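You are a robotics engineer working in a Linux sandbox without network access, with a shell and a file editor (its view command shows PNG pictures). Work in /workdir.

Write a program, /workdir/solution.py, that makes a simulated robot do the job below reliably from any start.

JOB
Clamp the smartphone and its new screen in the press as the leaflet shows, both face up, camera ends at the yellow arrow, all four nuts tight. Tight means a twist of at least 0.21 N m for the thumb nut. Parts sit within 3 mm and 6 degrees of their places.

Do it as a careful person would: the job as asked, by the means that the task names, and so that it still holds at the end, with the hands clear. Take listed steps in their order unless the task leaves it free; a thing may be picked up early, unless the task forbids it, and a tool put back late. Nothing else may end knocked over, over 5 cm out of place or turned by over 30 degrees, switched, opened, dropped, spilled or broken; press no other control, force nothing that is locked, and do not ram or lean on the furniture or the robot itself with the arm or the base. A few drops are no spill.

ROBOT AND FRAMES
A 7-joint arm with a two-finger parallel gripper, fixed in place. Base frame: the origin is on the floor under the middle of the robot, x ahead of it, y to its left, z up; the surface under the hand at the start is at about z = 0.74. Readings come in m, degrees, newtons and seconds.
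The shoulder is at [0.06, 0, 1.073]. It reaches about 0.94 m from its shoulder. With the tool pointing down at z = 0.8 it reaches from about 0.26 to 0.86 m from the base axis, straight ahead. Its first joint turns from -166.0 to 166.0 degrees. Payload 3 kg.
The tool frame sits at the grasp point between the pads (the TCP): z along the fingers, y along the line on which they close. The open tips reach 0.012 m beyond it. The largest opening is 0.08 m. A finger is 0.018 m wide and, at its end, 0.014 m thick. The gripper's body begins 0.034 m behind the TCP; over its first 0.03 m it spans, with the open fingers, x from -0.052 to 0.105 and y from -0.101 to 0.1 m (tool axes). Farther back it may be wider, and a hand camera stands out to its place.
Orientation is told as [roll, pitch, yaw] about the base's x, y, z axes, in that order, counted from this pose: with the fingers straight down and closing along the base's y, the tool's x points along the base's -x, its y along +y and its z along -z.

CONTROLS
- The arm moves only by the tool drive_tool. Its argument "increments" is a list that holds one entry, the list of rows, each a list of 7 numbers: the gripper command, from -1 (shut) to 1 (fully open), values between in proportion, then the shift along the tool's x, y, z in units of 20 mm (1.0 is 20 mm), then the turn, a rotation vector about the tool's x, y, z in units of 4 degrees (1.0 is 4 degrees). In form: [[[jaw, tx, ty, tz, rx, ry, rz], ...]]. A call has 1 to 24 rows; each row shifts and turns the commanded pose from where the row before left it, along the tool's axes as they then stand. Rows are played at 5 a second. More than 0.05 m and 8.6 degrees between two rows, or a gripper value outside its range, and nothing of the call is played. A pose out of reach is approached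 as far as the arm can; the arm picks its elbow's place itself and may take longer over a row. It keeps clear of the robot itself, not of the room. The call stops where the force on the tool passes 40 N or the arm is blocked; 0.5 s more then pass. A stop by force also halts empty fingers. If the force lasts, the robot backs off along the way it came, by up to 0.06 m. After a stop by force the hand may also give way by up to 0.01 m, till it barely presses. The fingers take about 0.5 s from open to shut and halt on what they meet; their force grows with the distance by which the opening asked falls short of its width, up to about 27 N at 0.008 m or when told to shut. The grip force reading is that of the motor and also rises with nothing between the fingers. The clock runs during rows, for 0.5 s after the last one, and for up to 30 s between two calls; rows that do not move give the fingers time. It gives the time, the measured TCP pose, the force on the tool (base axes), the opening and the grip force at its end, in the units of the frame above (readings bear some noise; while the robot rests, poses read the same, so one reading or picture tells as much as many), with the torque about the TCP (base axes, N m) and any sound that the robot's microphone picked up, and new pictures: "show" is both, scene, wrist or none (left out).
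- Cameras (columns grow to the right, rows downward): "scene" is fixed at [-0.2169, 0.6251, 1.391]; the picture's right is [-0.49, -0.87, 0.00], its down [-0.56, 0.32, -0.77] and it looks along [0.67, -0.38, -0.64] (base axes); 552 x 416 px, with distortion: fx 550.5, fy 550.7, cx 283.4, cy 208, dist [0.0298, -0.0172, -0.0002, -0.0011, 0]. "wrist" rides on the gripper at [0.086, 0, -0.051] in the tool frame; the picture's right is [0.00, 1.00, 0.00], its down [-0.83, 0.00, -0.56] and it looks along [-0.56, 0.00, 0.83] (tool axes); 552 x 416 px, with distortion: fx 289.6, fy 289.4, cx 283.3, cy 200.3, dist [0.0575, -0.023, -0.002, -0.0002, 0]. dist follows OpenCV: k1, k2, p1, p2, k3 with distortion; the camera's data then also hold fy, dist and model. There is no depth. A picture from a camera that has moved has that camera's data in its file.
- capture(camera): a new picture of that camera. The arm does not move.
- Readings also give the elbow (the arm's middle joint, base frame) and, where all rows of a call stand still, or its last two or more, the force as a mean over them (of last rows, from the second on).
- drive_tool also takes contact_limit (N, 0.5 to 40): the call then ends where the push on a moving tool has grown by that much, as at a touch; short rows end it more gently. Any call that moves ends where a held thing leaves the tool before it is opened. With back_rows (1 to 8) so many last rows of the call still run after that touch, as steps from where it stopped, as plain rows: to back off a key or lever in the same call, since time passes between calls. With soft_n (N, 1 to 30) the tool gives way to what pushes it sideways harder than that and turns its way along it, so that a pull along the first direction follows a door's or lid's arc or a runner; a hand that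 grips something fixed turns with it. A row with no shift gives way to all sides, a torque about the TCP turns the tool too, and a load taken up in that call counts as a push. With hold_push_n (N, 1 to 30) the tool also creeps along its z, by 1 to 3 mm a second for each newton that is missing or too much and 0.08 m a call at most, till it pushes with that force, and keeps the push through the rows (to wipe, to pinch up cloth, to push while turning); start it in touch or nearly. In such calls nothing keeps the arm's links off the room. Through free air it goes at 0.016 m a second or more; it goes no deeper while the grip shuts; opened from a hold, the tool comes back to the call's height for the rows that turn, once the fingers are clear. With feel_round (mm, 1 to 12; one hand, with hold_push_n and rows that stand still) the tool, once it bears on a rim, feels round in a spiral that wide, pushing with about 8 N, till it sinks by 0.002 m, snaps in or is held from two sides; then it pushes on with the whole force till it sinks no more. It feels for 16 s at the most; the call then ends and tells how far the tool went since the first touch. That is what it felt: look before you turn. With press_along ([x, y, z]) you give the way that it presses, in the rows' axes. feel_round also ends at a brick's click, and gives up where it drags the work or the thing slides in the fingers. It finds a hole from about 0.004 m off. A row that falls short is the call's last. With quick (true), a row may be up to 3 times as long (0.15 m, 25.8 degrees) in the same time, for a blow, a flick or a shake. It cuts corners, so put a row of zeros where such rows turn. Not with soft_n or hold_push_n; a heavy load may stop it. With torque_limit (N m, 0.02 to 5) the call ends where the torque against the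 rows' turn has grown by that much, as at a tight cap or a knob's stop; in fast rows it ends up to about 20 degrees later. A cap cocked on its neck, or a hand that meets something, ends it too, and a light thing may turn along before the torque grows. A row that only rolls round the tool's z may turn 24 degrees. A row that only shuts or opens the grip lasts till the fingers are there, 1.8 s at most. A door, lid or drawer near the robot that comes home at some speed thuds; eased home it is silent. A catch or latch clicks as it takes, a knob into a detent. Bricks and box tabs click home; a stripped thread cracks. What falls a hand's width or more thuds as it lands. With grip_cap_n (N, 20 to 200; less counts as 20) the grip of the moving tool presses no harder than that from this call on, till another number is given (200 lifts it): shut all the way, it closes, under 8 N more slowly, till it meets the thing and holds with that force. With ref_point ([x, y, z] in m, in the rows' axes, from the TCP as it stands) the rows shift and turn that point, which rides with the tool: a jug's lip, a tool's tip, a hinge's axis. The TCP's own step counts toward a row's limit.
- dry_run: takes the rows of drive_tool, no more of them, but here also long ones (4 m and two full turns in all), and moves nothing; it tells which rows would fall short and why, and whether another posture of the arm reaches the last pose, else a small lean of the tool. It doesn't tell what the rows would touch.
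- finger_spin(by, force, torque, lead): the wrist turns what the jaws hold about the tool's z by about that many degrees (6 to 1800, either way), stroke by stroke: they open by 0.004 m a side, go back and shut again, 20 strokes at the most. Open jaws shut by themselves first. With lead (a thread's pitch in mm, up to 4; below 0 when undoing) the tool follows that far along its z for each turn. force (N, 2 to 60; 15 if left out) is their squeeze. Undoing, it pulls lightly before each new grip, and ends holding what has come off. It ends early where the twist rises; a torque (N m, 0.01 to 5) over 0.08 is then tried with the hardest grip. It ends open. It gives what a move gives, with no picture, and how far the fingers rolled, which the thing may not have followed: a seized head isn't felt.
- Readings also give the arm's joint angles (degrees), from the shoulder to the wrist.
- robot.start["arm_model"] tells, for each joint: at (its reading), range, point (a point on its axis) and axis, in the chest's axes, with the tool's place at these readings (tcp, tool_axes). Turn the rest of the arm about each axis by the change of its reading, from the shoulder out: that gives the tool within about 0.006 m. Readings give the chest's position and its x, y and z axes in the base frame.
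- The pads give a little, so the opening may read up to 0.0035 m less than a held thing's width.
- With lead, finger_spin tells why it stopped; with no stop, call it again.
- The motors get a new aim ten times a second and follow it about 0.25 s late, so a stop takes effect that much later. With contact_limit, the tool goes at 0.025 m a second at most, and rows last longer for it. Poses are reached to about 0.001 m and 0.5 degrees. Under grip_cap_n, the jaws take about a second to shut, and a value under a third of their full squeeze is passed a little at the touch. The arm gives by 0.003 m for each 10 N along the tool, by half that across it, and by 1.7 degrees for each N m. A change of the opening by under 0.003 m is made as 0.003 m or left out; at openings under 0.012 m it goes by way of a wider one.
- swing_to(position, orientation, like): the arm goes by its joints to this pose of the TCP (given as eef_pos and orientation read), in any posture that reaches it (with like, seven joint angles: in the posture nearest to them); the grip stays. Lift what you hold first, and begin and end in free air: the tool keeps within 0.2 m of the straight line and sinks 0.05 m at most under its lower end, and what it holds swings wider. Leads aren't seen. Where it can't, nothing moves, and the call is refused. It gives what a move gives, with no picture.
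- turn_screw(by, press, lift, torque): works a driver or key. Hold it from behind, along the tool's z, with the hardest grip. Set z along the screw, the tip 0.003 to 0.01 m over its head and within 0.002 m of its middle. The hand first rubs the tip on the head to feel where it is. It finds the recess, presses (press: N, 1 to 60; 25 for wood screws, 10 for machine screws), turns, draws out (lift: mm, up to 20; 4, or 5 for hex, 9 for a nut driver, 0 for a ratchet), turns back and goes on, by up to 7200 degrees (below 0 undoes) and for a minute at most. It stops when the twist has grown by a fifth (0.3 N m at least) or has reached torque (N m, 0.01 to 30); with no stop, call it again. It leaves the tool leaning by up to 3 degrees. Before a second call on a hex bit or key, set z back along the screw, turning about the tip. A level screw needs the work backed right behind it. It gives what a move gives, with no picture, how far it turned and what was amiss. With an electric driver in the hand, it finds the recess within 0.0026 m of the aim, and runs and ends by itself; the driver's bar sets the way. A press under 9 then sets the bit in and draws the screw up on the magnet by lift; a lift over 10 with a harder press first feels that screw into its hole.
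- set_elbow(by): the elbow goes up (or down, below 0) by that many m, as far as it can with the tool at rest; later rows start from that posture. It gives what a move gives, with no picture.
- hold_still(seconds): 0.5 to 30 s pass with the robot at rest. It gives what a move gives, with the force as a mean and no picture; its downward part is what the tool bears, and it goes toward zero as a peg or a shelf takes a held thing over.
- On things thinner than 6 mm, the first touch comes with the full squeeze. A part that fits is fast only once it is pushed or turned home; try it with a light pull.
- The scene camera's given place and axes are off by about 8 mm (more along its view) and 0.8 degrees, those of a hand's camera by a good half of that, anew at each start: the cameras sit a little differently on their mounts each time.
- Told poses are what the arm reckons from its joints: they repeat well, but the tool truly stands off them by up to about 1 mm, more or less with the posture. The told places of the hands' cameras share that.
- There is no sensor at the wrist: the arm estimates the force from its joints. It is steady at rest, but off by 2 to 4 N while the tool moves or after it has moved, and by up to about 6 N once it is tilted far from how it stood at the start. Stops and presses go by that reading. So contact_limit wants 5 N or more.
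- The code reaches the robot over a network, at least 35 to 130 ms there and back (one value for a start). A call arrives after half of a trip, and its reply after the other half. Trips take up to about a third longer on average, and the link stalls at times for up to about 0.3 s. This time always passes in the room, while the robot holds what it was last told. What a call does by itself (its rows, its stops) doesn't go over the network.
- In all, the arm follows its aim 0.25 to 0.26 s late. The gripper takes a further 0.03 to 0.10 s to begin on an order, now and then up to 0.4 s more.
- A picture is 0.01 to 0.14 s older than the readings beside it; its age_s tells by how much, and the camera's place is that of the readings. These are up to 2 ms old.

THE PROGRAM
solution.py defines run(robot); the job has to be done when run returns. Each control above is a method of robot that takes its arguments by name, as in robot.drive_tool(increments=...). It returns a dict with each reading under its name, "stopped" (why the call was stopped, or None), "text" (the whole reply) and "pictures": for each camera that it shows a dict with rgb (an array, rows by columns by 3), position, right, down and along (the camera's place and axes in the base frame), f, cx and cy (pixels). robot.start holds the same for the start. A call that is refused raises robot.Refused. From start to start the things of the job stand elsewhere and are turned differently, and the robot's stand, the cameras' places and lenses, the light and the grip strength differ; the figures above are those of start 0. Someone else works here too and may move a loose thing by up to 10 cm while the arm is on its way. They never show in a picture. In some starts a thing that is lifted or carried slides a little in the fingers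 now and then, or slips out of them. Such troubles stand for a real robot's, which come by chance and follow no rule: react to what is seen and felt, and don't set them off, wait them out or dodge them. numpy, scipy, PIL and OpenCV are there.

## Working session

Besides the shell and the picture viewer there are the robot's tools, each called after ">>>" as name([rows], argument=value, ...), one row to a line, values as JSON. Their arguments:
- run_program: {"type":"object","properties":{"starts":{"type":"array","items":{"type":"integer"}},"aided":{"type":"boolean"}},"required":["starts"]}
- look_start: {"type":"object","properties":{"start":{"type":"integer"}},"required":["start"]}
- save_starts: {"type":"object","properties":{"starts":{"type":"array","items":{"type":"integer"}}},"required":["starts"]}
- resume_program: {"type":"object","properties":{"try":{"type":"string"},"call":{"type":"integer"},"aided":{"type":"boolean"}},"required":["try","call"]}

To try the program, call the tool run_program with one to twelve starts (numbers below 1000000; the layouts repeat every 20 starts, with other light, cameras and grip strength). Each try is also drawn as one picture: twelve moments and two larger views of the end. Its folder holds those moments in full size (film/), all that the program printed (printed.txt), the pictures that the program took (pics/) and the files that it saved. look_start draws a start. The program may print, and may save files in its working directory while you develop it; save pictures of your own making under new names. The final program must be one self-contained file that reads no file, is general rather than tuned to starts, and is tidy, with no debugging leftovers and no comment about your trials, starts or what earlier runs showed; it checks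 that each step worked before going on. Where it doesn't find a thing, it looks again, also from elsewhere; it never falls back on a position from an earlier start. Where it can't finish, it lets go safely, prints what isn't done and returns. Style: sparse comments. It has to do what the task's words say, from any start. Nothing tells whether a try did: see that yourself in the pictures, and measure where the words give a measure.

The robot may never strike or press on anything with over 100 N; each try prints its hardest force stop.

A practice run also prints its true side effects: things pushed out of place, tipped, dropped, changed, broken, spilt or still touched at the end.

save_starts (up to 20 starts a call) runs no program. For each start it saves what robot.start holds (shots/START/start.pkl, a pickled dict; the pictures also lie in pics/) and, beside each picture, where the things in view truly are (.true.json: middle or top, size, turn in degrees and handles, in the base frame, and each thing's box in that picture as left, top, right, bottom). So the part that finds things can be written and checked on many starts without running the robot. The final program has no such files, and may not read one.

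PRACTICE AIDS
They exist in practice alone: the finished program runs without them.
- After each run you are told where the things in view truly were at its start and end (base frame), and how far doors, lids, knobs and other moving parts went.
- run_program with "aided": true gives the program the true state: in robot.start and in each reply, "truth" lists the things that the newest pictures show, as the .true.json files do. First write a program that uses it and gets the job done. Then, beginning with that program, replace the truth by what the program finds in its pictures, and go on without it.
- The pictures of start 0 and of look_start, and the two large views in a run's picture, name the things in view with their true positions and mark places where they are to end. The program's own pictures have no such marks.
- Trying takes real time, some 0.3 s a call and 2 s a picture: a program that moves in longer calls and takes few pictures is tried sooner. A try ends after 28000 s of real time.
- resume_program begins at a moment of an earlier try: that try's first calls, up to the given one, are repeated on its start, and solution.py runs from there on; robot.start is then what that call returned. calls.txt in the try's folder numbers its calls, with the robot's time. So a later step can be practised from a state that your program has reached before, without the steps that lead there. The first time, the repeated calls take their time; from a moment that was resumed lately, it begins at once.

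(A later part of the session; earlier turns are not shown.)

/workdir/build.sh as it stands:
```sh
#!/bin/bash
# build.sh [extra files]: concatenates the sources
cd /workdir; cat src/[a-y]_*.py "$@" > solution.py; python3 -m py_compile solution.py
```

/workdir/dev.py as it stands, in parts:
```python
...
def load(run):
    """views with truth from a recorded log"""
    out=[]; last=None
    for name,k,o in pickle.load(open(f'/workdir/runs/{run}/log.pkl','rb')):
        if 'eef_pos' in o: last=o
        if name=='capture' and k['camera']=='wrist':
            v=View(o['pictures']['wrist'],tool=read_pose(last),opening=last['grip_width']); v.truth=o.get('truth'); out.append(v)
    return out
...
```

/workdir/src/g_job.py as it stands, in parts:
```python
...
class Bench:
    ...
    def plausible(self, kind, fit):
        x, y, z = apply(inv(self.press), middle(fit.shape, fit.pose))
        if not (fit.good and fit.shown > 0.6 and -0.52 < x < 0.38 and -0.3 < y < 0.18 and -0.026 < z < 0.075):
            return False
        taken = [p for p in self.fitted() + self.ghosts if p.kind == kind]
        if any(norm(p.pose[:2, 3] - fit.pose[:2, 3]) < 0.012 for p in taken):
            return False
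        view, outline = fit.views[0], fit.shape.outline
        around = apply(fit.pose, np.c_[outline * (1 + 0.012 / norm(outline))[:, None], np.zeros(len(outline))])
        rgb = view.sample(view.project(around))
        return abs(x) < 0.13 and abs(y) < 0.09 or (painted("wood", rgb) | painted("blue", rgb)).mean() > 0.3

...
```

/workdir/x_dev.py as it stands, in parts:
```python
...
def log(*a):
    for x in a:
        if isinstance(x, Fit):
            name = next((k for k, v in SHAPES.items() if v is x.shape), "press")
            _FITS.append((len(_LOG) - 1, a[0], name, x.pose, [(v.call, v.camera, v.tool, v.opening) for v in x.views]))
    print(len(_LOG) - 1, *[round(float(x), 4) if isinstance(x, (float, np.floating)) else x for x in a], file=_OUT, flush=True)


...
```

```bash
        arm.set_jaw(0)
        self.set_apart()
        self.travel(raised(push.start, 0.03))
        arm.settle(arm.aim)
        if arm.feel_to(push.start) > 0.003:
            raise Trouble(f"no room to push the {part.kind}")
        arm.go(shifted(push.start, push.by), step=0.005, contact_limit=15)
        moved = arm.pose[:3, 3] - push.start[:3, 3]
        arm.go(shifted(arm.aim, -0.004 * push.by / norm(push.by)))
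        arm.go(raised(arm.aim, 0.04))
        part.pose = shifted(part.pose, moved * max(0, 1 - 0.005 / norm(moved)))

    def pick(self, part, grip):
        arm, hold = self.arm, HOLDS[part.kind]
        goal = part.pose @ grip.pose
        arm.set_jaw(grip.opening)
        near = backed(goal, 0.03)
        if norm(offset(near, arm.aim)[3:]) > 0.05 or norm(near[:3, 3] - arm.aim[:3, 3]) > 0.02:
            self.set_apart()
            self.travel(near)
            self.set_apart(part)
        arm.go(backed(goal, 0.02))
        arm.settle(backed(goal, 0.02), 0.5 * MM)
        touch = 2.5 * MM * (grip.bite < 2.5 * MM)
        left = arm.feel_to(raised(arm.aim @ pose([0, 0, 0.02]), -touch))
        log("down", left, arm.stopped, offset(arm.pose, goal) * 1e3)  # DEV
        if left > touch + max(2 * MM, grip.bite / 2):
            tips = finger_points(grip.opening)
            self.bumps.append(apply(arm.pose, tips[tips[:, 2] > TIPS - MM]))
            arm.go(near)
            raise Trouble(f"the fingers met something beside the {part.kind}")
        if touch:
            arm.go(raised(arm.aim, arm.pose[2, 3] - arm.aim[2, 3] + 0.2 * MM))
        arm.open_to(0)
        log("shut", arm.opening, arm.reply["grasp_force"])  # DEV
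        if abs(arm.opening - hold.width + MM) > 0.003:
            arm.open_to(grip.opening)
            arm.go(near)
            raise Trouble(f"the {part.kind} wasn't gripped")
        self.held = inv(arm.pose) @ part.pose
        self.gauge_held(part, arm.look())

    def gauge_held(self, part, view):
        """Measures how the part sits in the fingers."""
        arm, shape = self.arm, part.shape
        if arm.opening < HOLDS[part.kind].width - 0.005:
            raise Trouble(f"the {part.kind} slipped out")
        fit = Fit(shape, arm.pose @ self.held, [view], sigmas(2, 0.7, 1.5, 2), reach=9)
        log("held", fit, arm.opening, offset(inv(arm.pose) @ fit.pose, self.held) * 1e3)  # DEV
        if fit.support < 0.72:
            slides = [self.held] + [pose([x, 0, z], rot=spin([0, pitch, 0])) @ self.held
                                    for x in np.arange(-3, 4) * 0.004 for z in (0, 0.004) for pitch in (-0.15, 0, 0.15)]
            other = max((Fit(shape, arm.pose @ T, [view], sigmas(4, 3, 8, 5), reach=9) for T in slides),
                        key=lambda f: f.support * np.sqrt(f.shown))
            log("slid", other, offset(inv(arm.pose) @ other.pose, self.held) * 1e3)  # DEV
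            fit = other if other.support > fit.support + 0.05 else fit
        if fit.support < 0.5:
            raise Trouble(f"the {part.kind} isn't seen in the fingers")
        self.held = inv(arm.pose) @ fit.pose

    def carry(self, part, T):
        outline = part.shape.outline
        rim = np.vstack([(1 - t) * outline + t * np.roll(outline, 1, 0) for t in np.arange(0, 1, 0.05)])
        self.travel(T @ inv(self.held), [apply(self.held, np.c_[rim, np.zeros(len(rim))])])

    def place(self, part, seat, turn):
        """Lowers the held part into its seat and lets go; gives how far over the seat that was."""
        arm, width = self.arm, HOLDS[part.kind].width
        target = seat.pose @ pose(yaw=turn)
        for _ in range(3):
            before = self.held
            self.carry(part, raised(self.press @ target, seat.depth + 0.012))
            view = arm.look()
            self.gauge_held(part, view)
            if norm(offset(self.held, before)[3:]) < 0.05:
                break
        blockers = [b for p in [Part(part.kind, arm.pose @ self.held)] + self.fitted() for b in solids(p.shape, p.pose, MM)]
        press = Fit(PRESS, self.press, [view], sigmas(0.7, 0.5, 0.1, 0.2), blockers)
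        log("press", press, offset(press.pose, self.press) * 1e3)  # DEV
        goal = press.pose @ target @ inv(self.held)
        if not self.planner.can_place(raised(goal, 0.003), width):
            raise Trouble(f"the {part.kind} sits badly in the fingers")
        arm.go(raised(goal, seat.depth + 0.003))
        arm.settle(raised(goal, seat.depth + 0.003))
        arm.feel_to(raised(arm.aim, goal[2, 3] - arm.pose[2, 3] - 0.002), 0.004)
        gap = arm.pose[2, 3] - goal[2, 3]
        log("set", gap, offset(arm.pose, goal) * 1e3, bool(arm.stopped))  # DEV
        if part.kind not in SHEETS and gap > seat.slack + 0.005:
            arm.adopt(self.robot.drive_tool(increments=[[[arm.jaw, 0, 0, 0, 0, 0, 0]] * 5], hold_push_n=10, feel_round=3,
                                            press_along=(-arm.pose[2, :3]).tolist()))
            log("felt", arm.stopped, offset(arm.pose, goal) * 1e3)  # DEV
            arm.feel_to(raised(arm.aim, goal[2, 3] - arm.pose[2, 3] - 0.002), 0.004)
            gap = arm.pose[2, 3] - goal[2, 3]
            log("set again", gap, arm.opening)  # DEV
            if gap > seat.depth - 0.004:
                arm.go(raised(arm.aim, 0.012))
                raise Trouble(f"the {part.kind} doesn't go on")
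        self.let_go(width, seat.depth + 0.06)
        return gap

    def let_go(self, width, rise):
        self.arm.open_to(width + 0.008)
        self.held = None
        self.arm.go(raised(self.arm.aim, rise))

    def put_back(self, part):
        """Sets a part that is still in the fingers down where it was taken."""
        arm, width = self.arm, HOLDS[part.kind].width
        if arm.opening > width - 0.005:
            try:
                self.carry(part, raised(part.pose, 0.012))
                arm.feel_to(raised(arm.aim, -0.025), 0.004)
            except Trouble:
                pass
        self.let_go(width, 0.04)

    def is_seated(self, seat, looks):
        T = self.press @ seat.pose
        guess = raised(T, 0.75 * seat.slack)
        blockers = self.blockers(T[:3, 3], [])
        for turn in looks:
            view = self.arm.look() if turn is None else self.look_over(*seat.pose[:2, 3], turn, 15, 0.17, seat.pose[2, 3])
            fit = Fit(seat.shape, guess, [view], sigmas(2, 2, 2, 2), blockers)
            error = offset(fit.pose, T)
            log("seated", fit, error * 1e3)  # DEV
            if (fit.support > 0.5 and fit.paint > 0.6 and norm(error[:2]) < 2.5 * MM and error[2] < seat.slack + 2.5 * MM
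                    and np.degrees(norm(error[3:])) < (2 if seat.shape.period else 5)):
                return True
        return False

    def install(self, seat):
        setbacks = 0
        while setbacks < 8:
            part = None
            try:
                part, grip = self.choose(seat)
                log("==", seat.kind, grip and np.r_[grip.cost, grip.opening * 1e3, grip.bite * 1e3, tilt_of(grip.pose), grip.pose[:3, 3] * 1e3])  # DEV
                if grip:
                    self.arm.set_jaw(max(grip.opening, 0.04))
                    self.pinpoint(part, grip.pose)
                    grip = self.planner.grip(part, seat)
                if not grip:
                    setbacks += 0.5
                    self.push_free(part, seat)
                    continue
                self.pick(part, grip)
                seat.gap = self.place(part, seat, grip.turn)
                self.loose.remove(part)
                self.set_apart()
                if self.is_seated(seat, (None, 90, 180)):
                    seat.done = True
                    return
                raise Trouble(f"the {seat.kind} isn't in its place")
            except (Trouble, self.robot.Refused) as trouble:
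                log("TROUBLE", trouble)  # DEV
                reason, setbacks = trouble, setbacks + 1
                if self.held is not None:
                    self.put_back(part)
                self.survey(seat, int(setbacks) * (part is None))
        raise Trouble(reason)

    # ------------------------------------------------------------ the nuts

    def reach_nut(self, seat, gap=0.0):
        """Puts the open fingers round a nut, the wrist wound back for a long stroke."""
        arm = self.arm
        point = apply(self.press @ seat.pose, [0, 0, gap + 1.5 * MM + TIPS])
        T = tool_pose(point, arm.bearing(pose(point)) + 160)
        arm.set_jaw(HOLDS["nut"].width + 0.012)
        self.set_apart()
        arm.go(raised(arm.aim, max(0, T[2, 3] + 0.03 - arm.aim[2, 3])))
        self.travel(raised(T, 0.03))
        if arm.feel_to(T) > 0.004:
            raise Trouble("the fingers don't get round a nut")
        arm.settle(T, 0.5 * MM)

    def run_down(self, seat):
        """Spins a nut down until it is just short of its washer, so that the bar stays level."""
        self.reach_nut(seat, seat.gap)
        left = (seat.gap - 1.3 * MM) / THREAD * 360
        while left > 30:
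            self.arm.adopt(self.robot.finger_spin(by=min(left, 900), lead=THREAD / MM))
            log("spin", left, self.arm.reply["fingers rolled"], self.arm.stopped)  # DEV
            left -= self.arm.reply["fingers rolled"]
            if self.arm.stopped:
                break
        self.arm.go(raised(self.arm.aim, 0.04))

    def wind(self, seat, step, count, enough=np.inf):
        """One stroke on a nut; gives the highest twist that it took, over what the wrist reads with open fingers."""
        arm = self.arm

        def twist_after(degrees):
            arm.play([arm.aim @ pose(yaw=degrees / 2), arm.aim @ pose(yaw=degrees)])
            return arm.reply["torque"][2]

        self.reach_nut(seat)
        idle = np.mean([twist_after(4) for _ in range(6)])
        arm.open_to(0)
        if abs(arm.opening - HOLDS["nut"].width) > 0.004:
            raise Trouble("a nut isn't on its stud")
        twists, most = [], 0.0
        while len(twists) < count and most < enough:
            twists.append(twist_after(step) - idle)
            most = max(most, sum(twists[-3:]) / 3)
        log("wind", round(idle, 2), most, (np.array(twists) * 100).round().astype(int))  # DEV
        arm.open_to(HOLDS["nut"].width + 0.012)
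        return most

    def tighten(self):
        """Brings all nuts snug, then pulls them up crosswise until a whole round finds them tight."""
        nuts = [seat for seat in self.seats if seat.kind == "nut"]
        twists, rounds = np.zeros(len(nuts)), 0
        for _ in range(14):
            if twists.min() < SNUG:
                for k in np.flatnonzero(twists < SNUG):
                    twists[k] = self.wind(nuts[k], 12, 18, SNUG)
                continue
            twists, rounds = np.array([self.wind(seat, 5, 14) for seat in nuts]), rounds + 1
            if rounds > 1 and twists.min() > TIGHT + 0.02:
                return twists
        raise Trouble(f"the nuts only take {np.round(twists, 2)} N m")

    def run(self):
        try:
            self.find_press()
            self.survey(self.seats[0])
            for seat in self.seats:
                self.install(seat)
                if seat.kind == "nut":
                    self.run_down(seat)
            twists = self.tighten()
            print(f"Done: the press is assembled, and the nuts take {np.round(twists, 2)} N m.")
        except (Trouble, self.robot.Refused) as trouble:
            missing = [seat.kind for seat in self.seats if not seat.done]
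            print(f"Not done: {', '.join(missing + ['tightening the nuts'])}. Reason: {trouble}.")
        self.arm.open_to(max(self.arm.opening, 0.04))
        self.arm.go(raised(self.arm.aim, max(0, BENCH_HEIGHT + 0.25 - self.arm.aim[2, 3])))


def run(robot):
    Job(robot).run()
E
python3 - <<'E'
s=open('/workdir/src/b_models.py').read()
s=s.replace("STUD_TOP, PIN_TOP, PLATE = 56 * MM, 12 * MM, 16 * MM\n","STUD_TOP, PIN_TOP, PLATE, THREAD = 56 * MM, 12 * MM, 16 * MM, 1.25 * MM\nBENCH_HEIGHT = 0.74\nSNUG, TIGHT = 0.16, 0.21\n")
open('/workdir/src/b_models.py','w').write(s)
s=open('/workdir/x_dev.py').read()
s=s.replace('''    _pk.dump((_LOG, _FITS), open("log.pkl", "wb"))''','''    _pk.dump((_LOG, _FITS), open("log.pkl", "wb"))
    print("troubles:", [l.split(" ", 2)[::2] for l in (x.strip()[:60] for x in open("dev.txt")) if " TROUBLE " in l][:8])''')
open('/workdir/x_dev.py','w').write(s)
E
cat > t6.py <<'E'
# offline: survey + planning on the recorded survey logs
from t2 import *
import dev
dev.log=lambda *a:None
class FakeArm(Arm):
    def __init__(s): s.shoulder=np.array([.06,0,1.073]); s.aim=tool_pose([.5,.3,1],45); s.opening=.08; s.reply={'joint angles':[0]*7}
def bench(s):
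    V=load(f'006_start{s}'); mount,press,fits=calib(V)
    J=Job.__new__(Job); J.arm=FakeArm(); J.seats=leaflet_steps(); J.press=press; J.planner=None; J.loose=[];J.bumps=[];J.ghosts=[]
    it=iter(V[:3]); J.look_over=lambda *a:next(it)
    J.truth={tuple(x['centre']):x for v in V for x in v.truth}
    t=time.time(); J.survey(J.seats[0]); J.t=time.time()-t
    return J
if __name__=='__main__':
  for s in map(int,sys.argv[1:]):
    J=bench(s); out=[]
    for p in J.loose:
        m=middle(p.shape,p.pose); c=min((x for x in J.truth.values() if NAME.get(x['name'])==p.kind),key=lambda x:norm(m-x['centre']))
        e=(m-c['centre'])*1e3
        if norm(e)>2.5 or c['tilt']>3 or tilt_of(p.pose)>4: out.append(f"{p.kind} e{e.round()} tilt {tilt_of(p.pose):.0f}/{c['tilt']}")
    print(s,len(J.loose),round(J.t,1),out)
    for p in J.loose:
        if tilt_of(p.pose)<5: p.pose=levelled(p.pose)
    for seat in J.seats:
        t=time.time()
        try: part,g=J.choose(seat)
        except Trouble as e: print('  ',e); seat.done=True; continue
        if not g:
            J.set_apart(part); pu=J.planner.push(part,seat); print('   ',seat.kind,'no grip',apply(inv(J.press),part.pose[:3,3])*1e3,pu and (apply(inv(J.press),pu.start[:3,3])*1e3,pu.by@J.press[:3,:3]*1e3),round(time.time()-t,1))
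        elif g.cost>2.5 or time.time()-t>2: print('   ',seat.kind,f'cost {g.cost:.1f} open {g.opening*1e3:.0f} bite {g.bite*1e3:.1f}',(g.pose@[0,0,TIPS,1])[:3]*1e3,Rotation.from_matrix((g.pose@DOWN)[:3,:3]).as_euler('yxz',True).round(),round(time.time()-t,1))
        J.loose.remove(part); seat.done=True
E
./build.sh x_dev.py && python3 t6.py 22 24 27 29 32 35
```

```text
22 17 16.5 ['green pad e[ 1.  0. -2.] tilt 1/0', 'bar e[-2.  0. -3.] tilt 3/0', 'nut e[ 31. -59.  -2.] tilt 1/0', 'nut e[ 2. -0.  3.] tilt 0/0']
    red pad cost 6.3 open 71 bite 1.0 [-0.    -0.    -0.094] [  0.  -6. 180.] 0.1
    bar cost 4.7 open 34 bite 8.5 [  0.  -48.    1.5] [ 0.  0. 90.] 0.0
24 15 17.2 ['fence e[-1.  0.  5.] tilt 1/0', 'bar e[ 0. -0. -1.] tilt 5/0', 'washer e[ 61. -64.  -1.] tilt 60/0', 'nut e[-123.   18.   -4.] tilt 1/0', 'nut e[ 2. -1. -2.] tilt 1/0']
    fence cost 3.9 open 31 bite 8.7 [ 0.     0.    11.286] [  0.   0. -90.] 0.1
   no red pad was found
   no green pad was found
    block cost 2.6 open 71 bite 8.0 [6. 0. 0.] [ 0.  0. -0.] 0.1
    washer cost 3.3 open 30 bite 5.0 [ 0. -0. -3.] [ -15.    0. -165.] 0.0
27 17 16.6 ['block e[-1.  1.  3.] tilt 1/0', 'bar e[ 0. -1.  6.] tilt 3/0', 'washer e[1. 1. 3.] tilt 2/0', 'nut e[ 27. -95.  -3.] tilt 1/0']
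    bar cost 2.8 open 34 bite 8.4 [  0.  -24.    1.6] [ 0.  0. 90.] 0.2
    bar cost 9.7 open 25 bite 7.7 [  0.    -54.      2.294] [ 0.  0. 90.] 0.1
    nut cost 4.4 open 40 bite 11.0 [-0.     0.     2.986] [-20.   0.  15.] 0.1
29 16 16.3 ['bar e[-1. -1. -2.] tilt 4/0', 'nut e[-22. -59.  -2.] tilt 1/24', 'nut e[ 0.  0. -1.] tilt 23/24']
    red pad cost 9.1 open 66 bite 0.7 [ 0.    -0.    -0.776] [  0.  -8. 180.] 0.2
   no green pad was found
    block no grip [234.574 -22.892  -3.696] (array([234.524,  19.704,  12.659]), array([  0.036, -30.   ,   0.   ])) 0.7
32 17 17.2 ['nut e[ 25. -58.  -3.] tilt 1/0', 'nut e[-0. -0. -2.] tilt 27/27']
    red pad cost 6.6 open 71 bite 1.4 [-6.     0.    -0.451] [  0.  -6. 180.] 0.1
    green pad cost 3.6 open 71 bite 4.0 [ 0.     0.    -2.097] [  0.  -4. 180.] 0.1
    nut cost 2.6 open 40 bite 9.4 [-0.    -0.     4.638] [-5.  0. -0.] 0.1
35 17 16.9 ['red pad e[ 2.  0. -1.] tilt 2/0', 'nut e[48. 29. -3.] tilt 18/0', 'nut e[ 1. -2. -3.] tilt 1/0']
    green pad cost 6.4 open 71 bite 1.1 [-0.    -0.    -0.205] [  0.  -6. 180.] 0.1
    bar no grip [ 46.993 101.781 -16.163] None 0.9
    nut cost 4.7 open 40 bite 11.3 [-0.     0.     2.718] [-20.   0.  -0.] 0.2
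    nut cost 5.4 open 40 bite 10.0 [-0.511 -0.025  4.03 ] [-20.   0.  -0.] 0.1
```

```bash
cd /workdir && sed -i 's/        if not (fit.good and fit.shown > 0.6 and -0.52 < x < 0.38 and -0.3 < y < 0.18 and -0.026 < z < 0.075):/        within = -0.52 < x < 0.38 and -0.3 < y < 0.18 and -0.026 < z < 0.075\n        if not (within and fit.good and fit.shown > 0.6 and tilt_of(fit.pose) < 40):/' src/g_job.py && ./build.sh x_dev.py
```

```text
(no output)
```

>>> run_program(starts=[22,27,32,24], aided=true)

```text
start 22: the program ran to its end; ended at 535 s after 174 calls; force stops 0; side effects: none; picture: runs/015_start22/film.png
truly, at the start (base frame, m): end fence middle [0.095, 0.623, 0.75], turned -60.0 degrees; end fence middle [0.345, 0.349, 0.75], turned 75.0 degrees; red silicone pad middle [0.341, 0.649, 0.753], turned -46.0 degrees; open smartphone middle [0.277, 0.587, 0.754], turned -46.0 degrees; new screen middle [0.213, 0.525, 0.752], turned -46.0 degrees; green foam pad middle [0.664, 0.265, 0.753], turned -46.0 degrees; pressure block middle [0.6, 0.204, 0.755], turned -46.0 degrees; clamp bar middle [0.305, 0.269, 0.745], turned 67.0 degrees; clamp bar middle [0.562, 0.426, 0.745], turned -141.0 degrees; washer middle [0.111, 0.513, 0.752], turned -46.0 degrees; washer middle [0.14, 0.482, 0.752], turned -46.0 degrees; washer middle [0.169, 0.452, 0.752], turned -46.0 degrees; washer middle [0.198, 0.422, 0.752], turned -46.0 degrees; thumb nut middle [0.476, 0.267, 0.747], turned -31.0 degrees; thumb nut middle [0.479, 0.128, 0.751], turned -68.0 degrees; thumb nut middle [0.395, 0.226, 0.747], turned 148.0 degrees
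truly, at the end (base frame, m): end fence middle [0.4, 0.472, 0.766], turned 135.0 degrees; end fence middle [0.451, 0.371, 0.771], turned -135.0 degrees; red silicone pad middle [0.341, 0.649, 0.753], turned -46.0 degrees; open smartphone middle [0.277, 0.587, 0.754], turned -46.0 degrees; new screen middle [0.213, 0.525, 0.752], turned -46.0 degrees; green foam pad middle [0.664, 0.265, 0.753], turned -46.0 degrees; pressure block middle [0.6, 0.204, 0.755], turned -46.0 degrees; clamp bar middle [0.305, 0.269, 0.745], turned 67.0 degrees; clamp bar middle [0.562, 0.426, 0.745], turned -141.0 degrees; washer middle [0.111, 0.513, 0.752], turned -46.0 degrees; washer middle [0.14, 0.482, 0.752], turned -46.0 degrees; washer middle [0.169, 0.452, 0.752], turned -46.0 degrees; washer middle [0.198, 0.422, 0.752], turned -46.0 degrees; thumb nut middle [0.476, 0.267, 0.747], turned -31.0 degrees; thumb nut middle [0.479, 0.128, 0.751], turned -68.0 degrees; thumb nut middle [0.395, 0.226, 0.747], turned 148.0 degrees
Not done: fence, red pad, phone, screen, green pad, block, bar, bar, washer, washer, washer, washer, nut, nut, nut, nut, tightening the nuts. Reason: the fence isn't where it was.
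troubles: [['24', "the fence isn't where it was"], ['47', 'stopped on the way (stopped in row 5: the held th'], ['90', 'stopped on the way (stopped in row 23: the held t'], ['102', "the fence isn't where it was"], ['112', "the fence isn't where it was"], ['123', "the fence isn't where it was"], ['134', "the fence isn't where it was"], ['144', "the fence isn't where it was"]]
calls 175 real 499 robot 534.7

start 27: the program ran to its end; ended at 1774 s after 1124 calls; force stops 0; side effects: none; picture: runs/015_start27/film.png
truly, at the start (base frame, m): end fence middle [0.289, 0.286, 0.75], turned -150.0 degrees; end fence middle [0.364, 0.223, 0.75], turned -40.0 degrees; red silicone pad middle [0.329, 0.628, 0.753], turned -44.0 degrees; open smartphone middle [0.267, 0.564, 0.754], turned -44.0 degrees; new screen middle [0.205, 0.501, 0.752], turned -44.0 degrees; green foam pad middle [0.66, 0.306, 0.753], turned -45.0 degrees; pressure block middle [0.597, 0.243, 0.755], turned -45.0 degrees; clamp bar middle [0.426, 0.322, 0.745], turned 37.0 degrees; clamp bar middle [0.334, 0.346, 0.745], turned 46.0 degrees; washer middle [0.102, 0.486, 0.752], turned -44.0 degrees; washer middle [0.132, 0.457, 0.752], turned -44.0 degrees; washer middle [0.162, 0.427, 0.752], turned -44.0 degrees; washer middle [0.192, 0.398, 0.752], turned -44.0 degrees; thumb nut middle [0.481, 0.237, 0.751], turned -125.0 degrees; thumb nut middle [0.516, 0.125, 0.751], turned -33.0 degrees; thumb nut middle [0.469, 0.103, 0.751], turned -55.0 degrees
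truly, at the end (base frame, m): end fence middle [0.399, 0.473, 0.766], turned 135.0 degrees; end fence middle [0.494, 0.379, 0.766], turned -45.0 degrees; open smartphone middle [0.446, 0.426, 0.762], turned -45.0 degrees; green foam pad middle [0.446, 0.426, 0.769], turned -44.0 degrees; pressure block middle [0.446, 0.426, 0.775], turned -44.0 degrees; clamp bar middle [0.473, 0.4, 0.785], turned -45.0 degrees; clamp bar middle [0.419, 0.453, 0.784], turned -45.0 degrees; thumb nut middle [0.384, 0.417, 0.798], turned -158.0 degrees; thumb nut middle [0.455, 0.488, 0.798], turned -178.0 degrees; thumb nut middle [0.509, 0.434, 0.798], turned -75.0 degrees; thumb nut middle [0.438, 0.364, 0.799], turned -155.0 degrees; parts mat middle [0.571, 0.217, 0.745], turned -45.0 degrees; leaflet middle [0.648, 0.595, 0.873], turned -48.0 degrees; parts mat middle [0.241, 0.538, 0.745], turned -44.0 degrees
Done: the press is assembled, and the nuts take [0.4 0.3 0.3 0.3] N m.
troubles: [['126', 'stopped on the way (stopped in row 6: the held t'], ['198', "the bar lies where the hand can't get at it"]]
calls 1125 real 2780 robot 1773.8

start 32: the program ran to its end; ended at 1793 s after 1148 calls; force stops 0; side effects: none; picture: runs/015_start32/film.png
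truly, at the start (base frame, m): end fence middle [0.366, 0.345, 0.75], turned -62.0 degrees; end fence middle [0.511, 0.157, 0.75], turned -47.0 degrees; red silicone pad middle [0.441, 0.62, 0.753], turned -42.0 degrees; open smartphone middle [0.381, 0.555, 0.754], turned -42.0 degrees; new screen middle [0.321, 0.489, 0.752], turned -42.0 degrees; green foam pad middle [0.787, 0.245, 0.753], turned -46.0 degrees; pressure block middle [0.723, 0.184, 0.755], turned -46.0 degrees; clamp bar middle [0.404, 0.2, 0.745], turned 47.0 degrees; clamp bar middle [0.441, 0.266, 0.745], turned 46.0 degrees; washer middle [0.219, 0.471, 0.752], turned -42.0 degrees; washer middle [0.25, 0.442, 0.752], turned -42.0 degrees; washer middle [0.281, 0.414, 0.752], turned -42.0 degrees; washer middle [0.312, 0.386, 0.752], turned -42.0 degrees; thumb nut middle [0.581, 0.238, 0.747], turned 173.0 degrees; thumb nut middle [0.649, 0.105, 0.751], turned 23.0 degrees; thumb nut middle [0.541, 0.076, 0.75], turned -68.0 degrees
truly, at the end (base frame, m): end fence middle [0.506, 0.437, 0.766], turned 135.0 degrees; end fence middle [0.6, 0.344, 0.766], turned -45.0 degrees; red silicone pad middle [0.552, 0.39, 0.757], turned -45.0 degrees; open smartphone middle [0.553, 0.39, 0.762], turned -45.0 degrees; new screen middle [0.553, 0.39, 0.766], turned -45.0 degrees; green foam pad middle [0.552, 0.391, 0.769], turned -45.0 degrees; pressure block middle [0.553, 0.391, 0.775], turned -45.0 degrees; clamp bar middle [0.526, 0.417, 0.784], turned -45.0 degrees; clamp bar middle [0.58, 0.364, 0.784], turned -45.0 degrees; thumb nut middle [0.615, 0.399, 0.798], turned 116.0 degrees; thumb nut middle [0.491, 0.382, 0.798], turned -16.0 degrees; thumb nut middle [0.561, 0.453, 0.798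], turned -175.0 degrees; thumb nut middle [0.544, 0.328, 0.798], turned 128.0 degrees; leaflet middle [0.785, 0.477, 0.873], turned -44.0 degrees; parts mat middle [0.696, 0.159, 0.745], turned -47.0 degrees; parts mat middle [0.356, 0.528, 0.745], turned -42.0 degrees
Done: the press is assembled, and the nuts take [0.2 0.2 0.3 0.3] N m.
troubles: [['208', "the bar isn't in its place"]]
calls 1149 real 2608 robot 1792.7

start 24: the program ran to its end; ended at 1777 s after 1072 calls; force stops 0; side effects: none; picture: runs/015_start24/film.png
truly, at the start (base frame, m): end fence middle [0.326, 0.458, 0.75], turned -131.0 degrees; end fence middle [0.528, 0.427, 0.75], turned 47.0 degrees; red silicone pad middle [0.373, 0.764, 0.753], turned -43.0 degrees; open smartphone middle [0.313, 0.698, 0.754], turned -43.0 degrees; new screen middle [0.252, 0.633, 0.752], turned -43.0 degrees; green foam pad middle [0.757, 0.425, 0.753], turned -46.0 degrees; pressure block middle [0.694, 0.363, 0.755], turned -46.0 degrees; clamp bar middle [0.41, 0.361, 0.745], turned 52.0 degrees; clamp bar middle [0.431, 0.437, 0.745], turned 54.0 degrees; washer middle [0.15, 0.615, 0.752], turned -43.0 degrees; washer middle [0.181, 0.587, 0.752], turned -43.0 degrees; washer middle [0.212, 0.558, 0.752], turned -43.0 degrees; washer middle [0.243, 0.53, 0.752], turned -43.0 degrees; thumb nut middle [0.606, 0.325, 0.751], turned -46.0 degrees; thumb nut middle [0.62, 0.214, 0.751], turned 68.0 degrees; thumb nut middle [0.511, 0.367, 0.747], turned 125.0 degrees
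truly, at the end (base frame, m): end fence middle [0.47, 0.614, 0.766], turned 135.0 degrees; end fence middle [0.564, 0.521, 0.766], turned -45.0 degrees; red silicone pad middle [0.517, 0.567, 0.757], turned -45.0 degrees; open smartphone middle [0.517, 0.567, 0.762], turned -45.0 degrees; new screen middle [0.517, 0.567, 0.766], turned -45.0 degrees; green foam pad middle [0.517, 0.568, 0.77], turned -45.0 degrees; pressure block middle [0.517, 0.568, 0.775], turned -45.0 degrees; clamp bar middle [0.491, 0.594, 0.784], turned -45.0 degrees; clamp bar middle [0.544, 0.541, 0.784], turned -45.0 degrees; thumb nut middle [0.58, 0.576, 0.798], turned -120.0 degrees; thumb nut middle [0.509, 0.505, 0.799], turned 98.0 degrees; thumb nut middle [0.526, 0.63, 0.798], turned 76.0 degrees; thumb nut middle [0.455, 0.559, 0.798], turned -46.0 degrees; leaflet middle [0.742, 0.671, 0.873], turned -44.0 degrees; parts mat middle [0.667, 0.337, 0.745], turned -46.0 degrees; parts mat middle [0.287, 0.671, 0.745], turned -43.0 degrees
Done: the press is assembled, and the nuts take [0.2 0.3 0.4 0.3] N m.
troubles: [['269', "the washer isn't where it was"]]
calls 1073 real 2872 robot 1777.2
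```

```bash
cd /workdir && grep -E "wind|spin" runs/015_start32/dev.txt | cut -c1-120; echo; grep -E "wind|spin" runs/015_start24/dev.txt | cut -c1-120 | tail -16; echo; sed -n '/==/,$p' runs/015_start22/dev.txt | grep -v -E "found (red|phone|screen|green|block|bar|washer|nut)" | cut -c1-200 | head -50
```

```text
337 spin 1405.1732 900.0 None
338 spin 505.1732 505.0 None
364 spin 1515.6717 900.0 None
365 spin 615.6717 616.0 None
389 spin 1584.943 900.0 None
390 spin 684.943 685.0 None
414 spin 1609.6706 900.0 None
415 spin 709.6706 710.0 None
445 wind -0.18 0.0917 [-11   0  18   3  -5  -2   3   8  -8  -7  -4 -11   8  12   8   9  10  -8]
476 wind -0.22 0.1417 [ 11  -1   5  10   3   8  18  16   6 -17  12  10 -20  13   8  -1   6  12]
506 wind -0.16 0.0433 [  2   4  -2  -4 -16 -14  11  -8  -2  11  -2   4 -14 -18  -1  -5  15 -18]
537 wind -0.19 0.1117 [  3  13   4  10  -2  26   6  -3  -6   1 -18  -2   6   7   8 -10  -3  12]
569 wind -0.19 0.1383 [ -4   1   4 -16   6  13   4 -16 -11   6 -10  -4 -10  19  10  14  -4  -1]
600 wind -0.24 0.145 [ 17   9  -3   6  19  -3   7   6  11 -15  13  -5   7   2  12  22  10  -6]
625 wind -0.24 0.1767 [  5  11  22 -13   8  13  15   2   7  15   5  26  21]
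656 wind -0.18 0.06 [ -9   9   4   4  10  -7 -10  14  -2 -17  11   0   3  11  -7   2   1 -11]
687 wind -0.12 0.08 [-16 -18  -7  -4  -9  17   8  -1   1  -2  11 -25 -17 -14  -1  -3   2   1]
715 wind -0.15 0.1783 [ -3  -2  -4  -8 -15  -8  11  -1  10  11 -12   1  10   3  22  30]
746 wind -0.06 0.1317 [-10  -2 -20   2 -26  -5  -4  -8  -2   2 -20   1   2  10  24   6 -20   6]
774 wind -0.17 0.195 [15  9 -5 15 -6  0 23 -6 17 -4  9  9 16  9 34]
790 wind -0.24 0.2583 [30 12 34]
819 wind -0.1 0.2467 [13 11 43  0  5 28 35 10 -1  5 -7 28 14 17]
845 wind -0.18 0.2517 [-19  10   4  13   7 -11   7  11  27  16  31  29  10  26]
871 wind -0.18 0.0178 [  4   1  -5  -7  -3  -2 -14   1  -1 -12  -4 -10 -12  12]
897 wind -0.22 0.365 [41 21  6 21 18 45 20 44 30  7 16 35 31 22]
928 wind -0.14 0.2017 [  1 -16 -10   2   3  18  15   4   2   7  -8  15  11  -4   2   6  26  29]
955 wind -0.17 0.2817 [ 26  45  13   1 -12  23  28  12  19  12  -6  31  29   6]
982 wind -0.21 0.2733 [16 34 28 10 15 -3 29 18 30  7 41 13 28 29]
1010 wind -0.12 0.2067 [20 11  6  4 18 23 19 12  3 27 25 10 23 18]
1036 wind -0.08 0.235 [  4  27   7  -7 -11  23  19   5 -11  -9  17  25  25  20]
1062 wind -0.12 0.2467 [20 13 13 13  7 35 12 21  6 -4  4 49 13 13]
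1088 wind -0.1 0.2417 [ 2 24 30 18 12  5  0 22 24  8 10  8 18 -1]
1116 wind -0.17 0.2617 [33 29 14 -9  1  6  9 38 31  4 13 18 -3 27]
1145 wind -0.18 0.3533 [11 30  7  2 15 39 47 20  6 12 28 23  6 10]

670 wind 0.1 0.0 [ -5 -12  -6  -2 -14  -6  -7   1  -8  -4  -1  -1  -3 -11  -9  -3  -7 -14]
704 wind 0.09 0.0817 [-1  5 -1 12 13 -2 10  1 -3 -7 -4  6  5 10  4 -5 11 -1]
732 wind 0.06 0.1833 [12  2  0  9  2 14  8  4  6  4  0 12  7 24 24]
763 wind 0.08 0.215 [  6   0   6   7  -2   4 -12   1   3  18  16   4   7  14   1  50]
794 wind 0.02 0.1083 [  5 -15  -6  -2   5   5  -6  10   7  -4   6  10   2   0   0  14  18  -3]
826 wind 0.12 0.1483 [  6   6  16  18   0  -2  14 -18  30   3  12  20  -4  22   6  -4  10  -4]
842 wind 0.05 0.16 [23 22  4]
858 wind 0.02 0.1656 [20 29]
885 wind -0.0 0.3 [14 15 31 25 29 17  5  5 27 28 32 30 13  6]
911 wind 0.02 0.3183 [-4  9 -4 23 51 21 19  8 -6 17 37 26 13  3]
937 wind -0.01 0.3183 [ 12  35  31  29  12  12  10  33  34  25  16  11 -10  39]
963 wind 0.0 0.3633 [ 0 15 51 32 27 18  8 13 26 50 26 16  9 17]
990 wind 0.07 0.2433 [10 -2 16 29 28  5  2 -6 40 12 12  9 -3  0]
1016 wind 0.04 0.3367 [ 27  16  -2  16  47  31  11  12 -16  19  39  34  28  15]
1043 wind 0.02 0.355 [-8 42 44 20 32 12 -8 26 32 24 18  2 18 20]
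1069 wind 0.07 0.2833 [ 8  0 32 34 18 19 13  4 25 36 22  2  4 -4]

19 == fence [ 2. 31. 15.  0.  0. 12. 17.]
22 far <[ 97.7 618.3 740.5] yaw 120.2 tilt 0.2 sup 0.94 shown 1.00 paint 1.00>
24 near <[ 97.8 618.2 740.4] yaw 120.2 tilt 0.5 sup 0.02 shown 1.00 paint 1.00>
24 TROUBLE the fence isn't where it was
28 view stopped on the way (None)
33 found fence <[346.5 354.5 740.7] yaw -105.0 tilt 0.6 sup 0.97 shown 1.00 paint 1.00>
33 found fence <[ 15.5 594.6 740.3] yaw 118.9 tilt 0.9 sup 0.94 shown 1.00 paint 1.00>
33 found fence <[352.8 362.1 752. ] yaw 77.7 tilt 20.0 sup 0.70 shown 0.96 paint 1.00>
33 found fence <[186.7 566.4 744.3] yaw 134.6 tilt 20.5 sup 0.57 shown 1.00 paint 0.67>
33 found fence <[347.9 363.1 765.3] yaw -108.9 tilt 16.7 sup 0.57 shown 0.82 paint 0.86>
33 == fence [ 1. 31. 15.  0.  0.  0. 17.]
36 far <[ 15.5 593.3 740.3] yaw 118.8 tilt 0.5 sup 0.95 shown 1.00 paint 1.00>
38 near <[ 15.5 593.8 740.6] yaw 118.7 tilt 0.7 sup 0.91 shown 1.00 paint 1.00>
44 down 0.0003 None [ 0.4 -0.2  0.4 -1.5 -0.8 -2.6]
45 shut 0.0186 27.0
46 held <[ 15.3 593.9 740.5] yaw 118.5 tilt 0.8 sup 0.80 shown 0.79 paint 1.00> 0.0186 [-0.1 -0.2  0.2 13.1 -4.4  3.8]
47 TROUBLE stopped on the way (stopped in row 5: the held thing left the tool; the commanded pose is now the measured one)
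53 view stopped on the way (None)
58 found fence <[347.  354.5 740.9] yaw -105.1 tilt 0.6 sup 0.96 shown 1.00 paint 1.00>
58 found fence <[ 18.4 589.3 740.2] yaw 123.5 tilt 0.6 sup 0.91 shown 1.00 paint 1.00>
58 found fence <[349.3 359.5 744.1] yaw 75.8 tilt 15.1 sup 0.73 shown 0.98 paint 1.00>
58 found fence <[185.  566.7 742.1] yaw 134.9 tilt 17.4 sup 0.63 shown 1.00 paint 0.67>
58 found fence <[358.6 359.3 766.4] yaw -103.1 tilt 10.8 sup 0.56 shown 0.87 paint 1.00>
58 == fence [ 1.1 31.  15.   0.   0.   0.  17. ]
61 far <[ 19.1 588.7 740.1] yaw 123.4 tilt 0.3 sup 0.95 shown 1.00 paint 1.00>
63 near <[ 19.2 589.1 740.7] yaw 123.4 tilt 0.5 sup 0.90 shown 1.00 paint 1.00>
69 down 0.0017 None [ 0.4 -0.2  0.1 -4.8  1.  -1.1]
70 shut 0.0186 27.2
71 held <[ 18.8 588.8 740.6] yaw 123.2 tilt 0.9 sup 0.82 shown 0.79 paint 1.00> 0.0186 [-0.5  0.   0.1 15.6 -4.9  2.2]
74 held <[395.6 474.4 780.3] yaw -44.8 tilt 0.3 sup 0.76 shown 0.79 paint 1.00> 0.0186 [-0.  -0.1 -0.1  1.   0.5 -0.4]
74 press <[446.2 425.2 756.8] yaw -45.1 tilt 0.0 sup 0.83 shown 0.34 paint 1.00> [-0.3 -0.5  0.2 -0.5 -0.2 -1.3]
78 set 0.0003 [ 0.1  0.2  0.3  4.2  0.1 -1.6] True
81 seated <[395.3 476.2 757.2] yaw -45.2 tilt 0.1 sup 0.93 shown 1.00 paint 1.00> [-0.4 -0.5  0.7 -2.1 -0.9 -2. ]
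81 == fence [  1.9  31.   15.    0.   -0.  -12.   17. ]
83 far <[346.4 353.6 740.5] yaw -105.0 tilt 0.5 sup 0.94 shown 1.00 paint 1.00>
85 near <[346.4 353.8 740.7] yaw -105.0 tilt 0.1 sup 0.89 shown 1.00 paint 1.00>
87 down 0.0006 None [-0.2 -0.6 -0.2  0.   0.   7. ]
88 shut 0.0186 26.4
89 held <[346.2 352.3 740.7] yaw -104.3 tilt 0.9 sup 0.74 shown 0.74 paint 1.00> 0.0186 [  0.1   1.5   0.  -15.4  -3.5 -12.6]
90 TROUBLE stopped on the way (stopped in row 23: the held thing left the tool; the commanded pose is now the measured one)
95 view stopped on the way (None)
100 found fence <[184.7 566.8 742.1] yaw 135.4 tilt 16.5 sup 0.59 shown 1.00 paint 0.67>
100 == fence [ 5.9 31.   4.1  0.  -3.2  0.6 27.9]
102 far None
102 TROUBLE the fence isn't where it was
105 view stopped on the way (None)
110 found fence <[408.1 455.5 775.5] yaw -45.5 tilt 2.9 sup 0.56 shown 1.00 paint 0.70>
110 == fence [ 2.6 31.  15.   0.  -0.   0.  17. ]
112 far None
112 TROUBLE the fence isn't where it was
```

View /workdir/runs/015_start22/film.png

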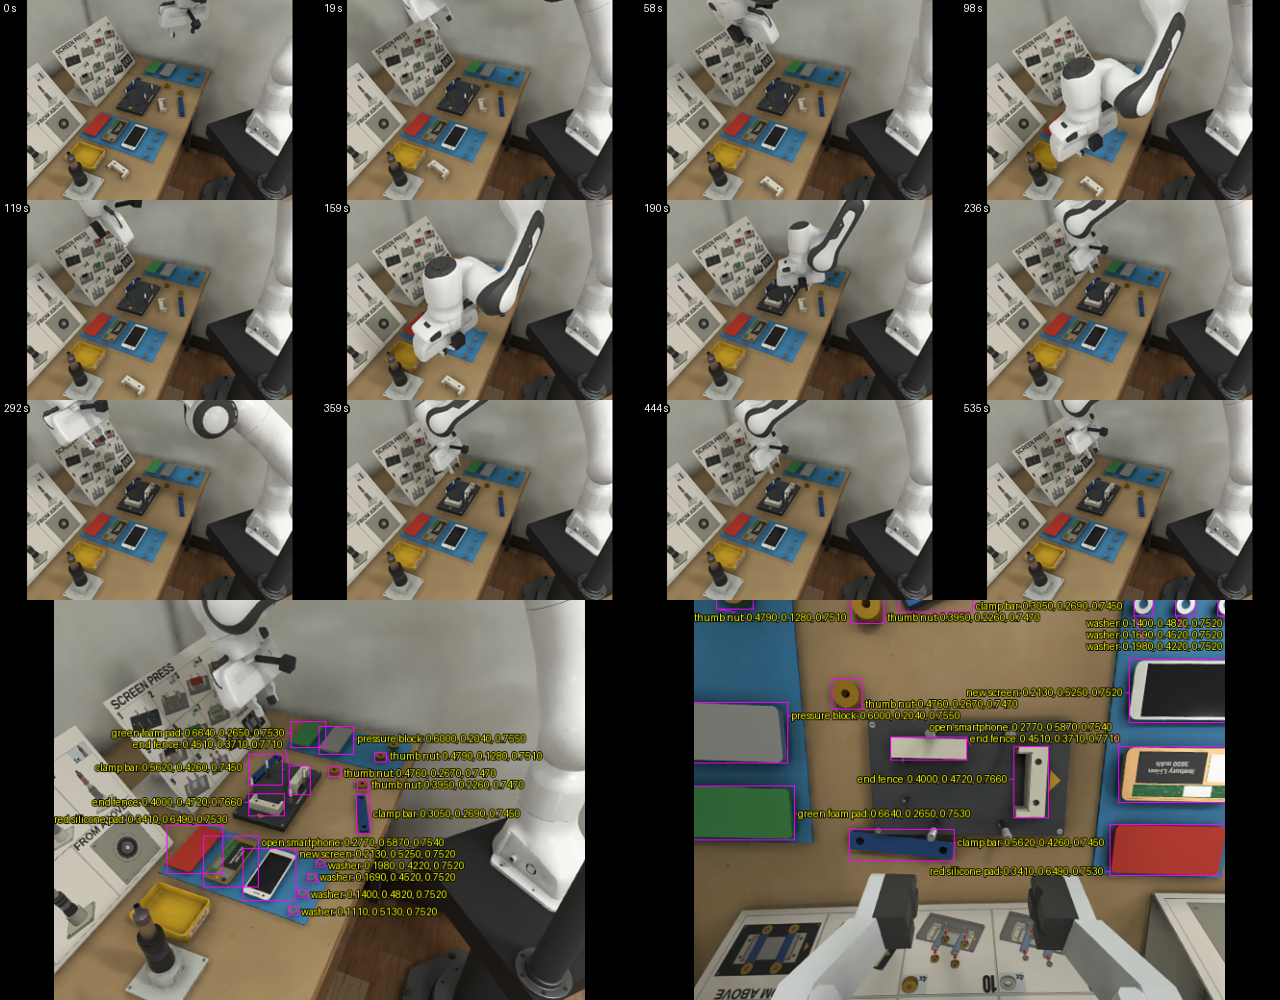

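```bash
cd /workdir && cat > tz.py <<'E'
import pickle,sys,numpy as np
L,F=pickle.load(open(f'runs/{sys.argv[1]}/log.pkl','rb'))
last=None
for i,(n,k,o) in enumerate(L):
    if n=='capture' and o.get('truth'):
        s=[(t['name'].split()[-1][:5],round(t['centre'][2]*1000-756),t['tilt']) for t in o['truth'] if t['centre'][2]>.756 and t['name'] not in('leaflet','collar nut') and 'fence' not in t['name']]
        s=' '.join(f"{a}{b}"+(f"/{c}" if c else '') for a,b,c in s)
        if i>=int(sys.argv[2]) and s!=last: print(i,s)
        last=s
E
python3 tz.py 015_start32 200 | awk 'NR%4==0' | cut -c1-170; python3 - <<'E'
import pickle,numpy as np
L,F=pickle.load(open('/workdir/runs/015_start22/log.pkl','rb'))
for i in list(range(25,31))+[46,47,48,49,89,90,91]:
    n,k,o=L[i]
    if n=='capture': print(i,'capture',[(t['centre'],t['yaw'],t['tilt']) for t in o['truth'] if 'fence' in t['name']]); continue
    r=np.array(k['increments'][0])
    print(i,len(r),o['eef_pos'],o['orientation'],o['grip_width'],o['joint angles'],o['stopped'],[l for l in o['text'].split('\n') if 'sound' in l or 'short' in l or 'thud' in l])
    if i in(47,90): print(r[:,1:].round(1)[[0,1,2,3,4,5,-4,-3,-2,-1]])
E
```

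```text
248 pad2 smart7 scree12 pad15 block21 bar30 bar30 washe69
288 pad2 smart7 scree12 pad15 block21 bar30 bar32/5 washe36 washe34/5 washe68/1
325 pad2 smart7 scree12 pad15 block21 bar30 bar30 washe36 washe36 washe36 washe36 nut72
359 pad2 smart7 scree12 pad15 block21 bar30 bar30 washe36 washe36 washe36 washe36 nut50 nut45
393 pad2 smart7 scree12 pad15 block21 bar30 bar30 washe36 washe36 washe36 washe36 nut45 nut45 nut45
25 24 [0.2497, 0.5387, 1.1493] [-0.1, 18.5, 120.4] 0.0399 [54.8, 11.0, 22.8, 92.3, -16.8, 91.4, -41.0] None []
26 13 [0.386, 0.4777, 1.1502] [0.0, 34.2, 44.9] 0.0399 [49.6, 31.0, 6.0, 61.2, 3.4, 121.5, 11.7] None []
27 capture [([0.013, 0.599, 0.75], -61.0, 0), ([0.345, 0.349, 0.75], 75.0, 0)]
28 15 [0.2756, 0.5874, 1.1484] [0.0, 34.1, 44.9] 0.0399 [61.9, 53.7, 10.6, 23.3, 7.7, 134.4, 29.6] None ['out of reach, approached as far as the arm can: row 7 (row 7: the arm is stretched; short by 0.01 m and 0.0 degrees)']
29 capture [([0.013, 0.599, 0.75], -61.0, 0), ([0.345, 0.349, 0.75], 75.0, 0)]
30 20 [0.5623, 0.3007, 1.0095] [0.0, 34.3, 44.9] 0.0399 [33.0, 32.3, 0.6, 79.6, -6.8, 101.8, -10.7] None []
46 capture [([0.013, 0.599, 0.75], -61.0, 0), ([0.345, 0.349, 0.75], 75.0, 0)]
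47 24 [0.0439, 0.5852, 0.7981] [-0.1, 0.0, -163.1] 0.0 [62.0, 36.3, 28.7, 117.3, -30.7, 33.7, -84.8] stopped in row 5: the held thing left the tool; the commanded pose is now the measured one []
[[ 0.   0.  -2.   0.   0.   0. ]
 [ 0.   0.   0.   0.   0.   0. ]
 [ 0.3  0.3  0.  -0.   0.   0.9]
 [ 0.7  0.6  0.  -0.   0.   1.9]
 [ 0.7  0.5  0.  -0.   0.   1.9]
 [ 0.8  0.4  0.  -0.  -0.   1.9]
 [ 0.1 -0.9 -0.  -0.  -0.   1.9]
 [-0.  -0.9 -0.  -0.  -0.   1.9]
 [-0.1 -0.9 -0.  -0.  -0.   1.9]
 [-0.3 -0.9 -0.  -0.  -0.   1.9]]
48 4 [0.0439, 0.5853, 0.7982] [-0.1, 0.0, -163.0] 0.027 [62.0, 36.3, 28.7, 117.3, -30.7, 33.7, -84.9] None []
49 3 [0.0439, 0.5852, 0.8379] [-0.1, 0.0, -163.0] 0.027 [59.2, 31.5, 32.2, 118.5, -27.4, 37.2, -87.1] None []
89 capture [([0.4, 0.472, 0.766], 135.0, 0), ([0.345, 0.347, 0.75], 76.0, 0)]
90 24 [0.5017, 0.3825, 0.8387] [-0.7, 0.4, 48.3] 0.0 [40.0, 26.5, 0.9, 119.7, -2.1, 34.1, -5.7] stopped in row 23: the held thing left the tool; the commanded pose is now the measured one []
[[ 0.   0.  -0.7  0.   0.   0. ]
 [ 0.   0.  -1.4  0.   0.   0. ]
 [ 0.   0.  -1.4  0.   0.   0. ]
 [ 0.   0.  -0.7  0.   0.   0. ]
 [ 0.   0.   0.   0.   0.   0. ]
 [ 0.2 -0.1  0.   0.   0.   0.9]
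 [-0.3 -0.4  0.   0.   0.   1.8]
 [-0.4 -0.4  0.   0.   0.   1.8]
 [-0.2 -0.2  0.   0.   0.   0.9]
 [ 0.   0.   0.   0.   0.   0. ]]
91 4 [0.5015, 0.3825, 0.8387] [-0.7, 0.3, 48.3] 0.027 [40.0, 26.5, 0.9, 119.7, -2.1, 34.1, -5.7] None []
```

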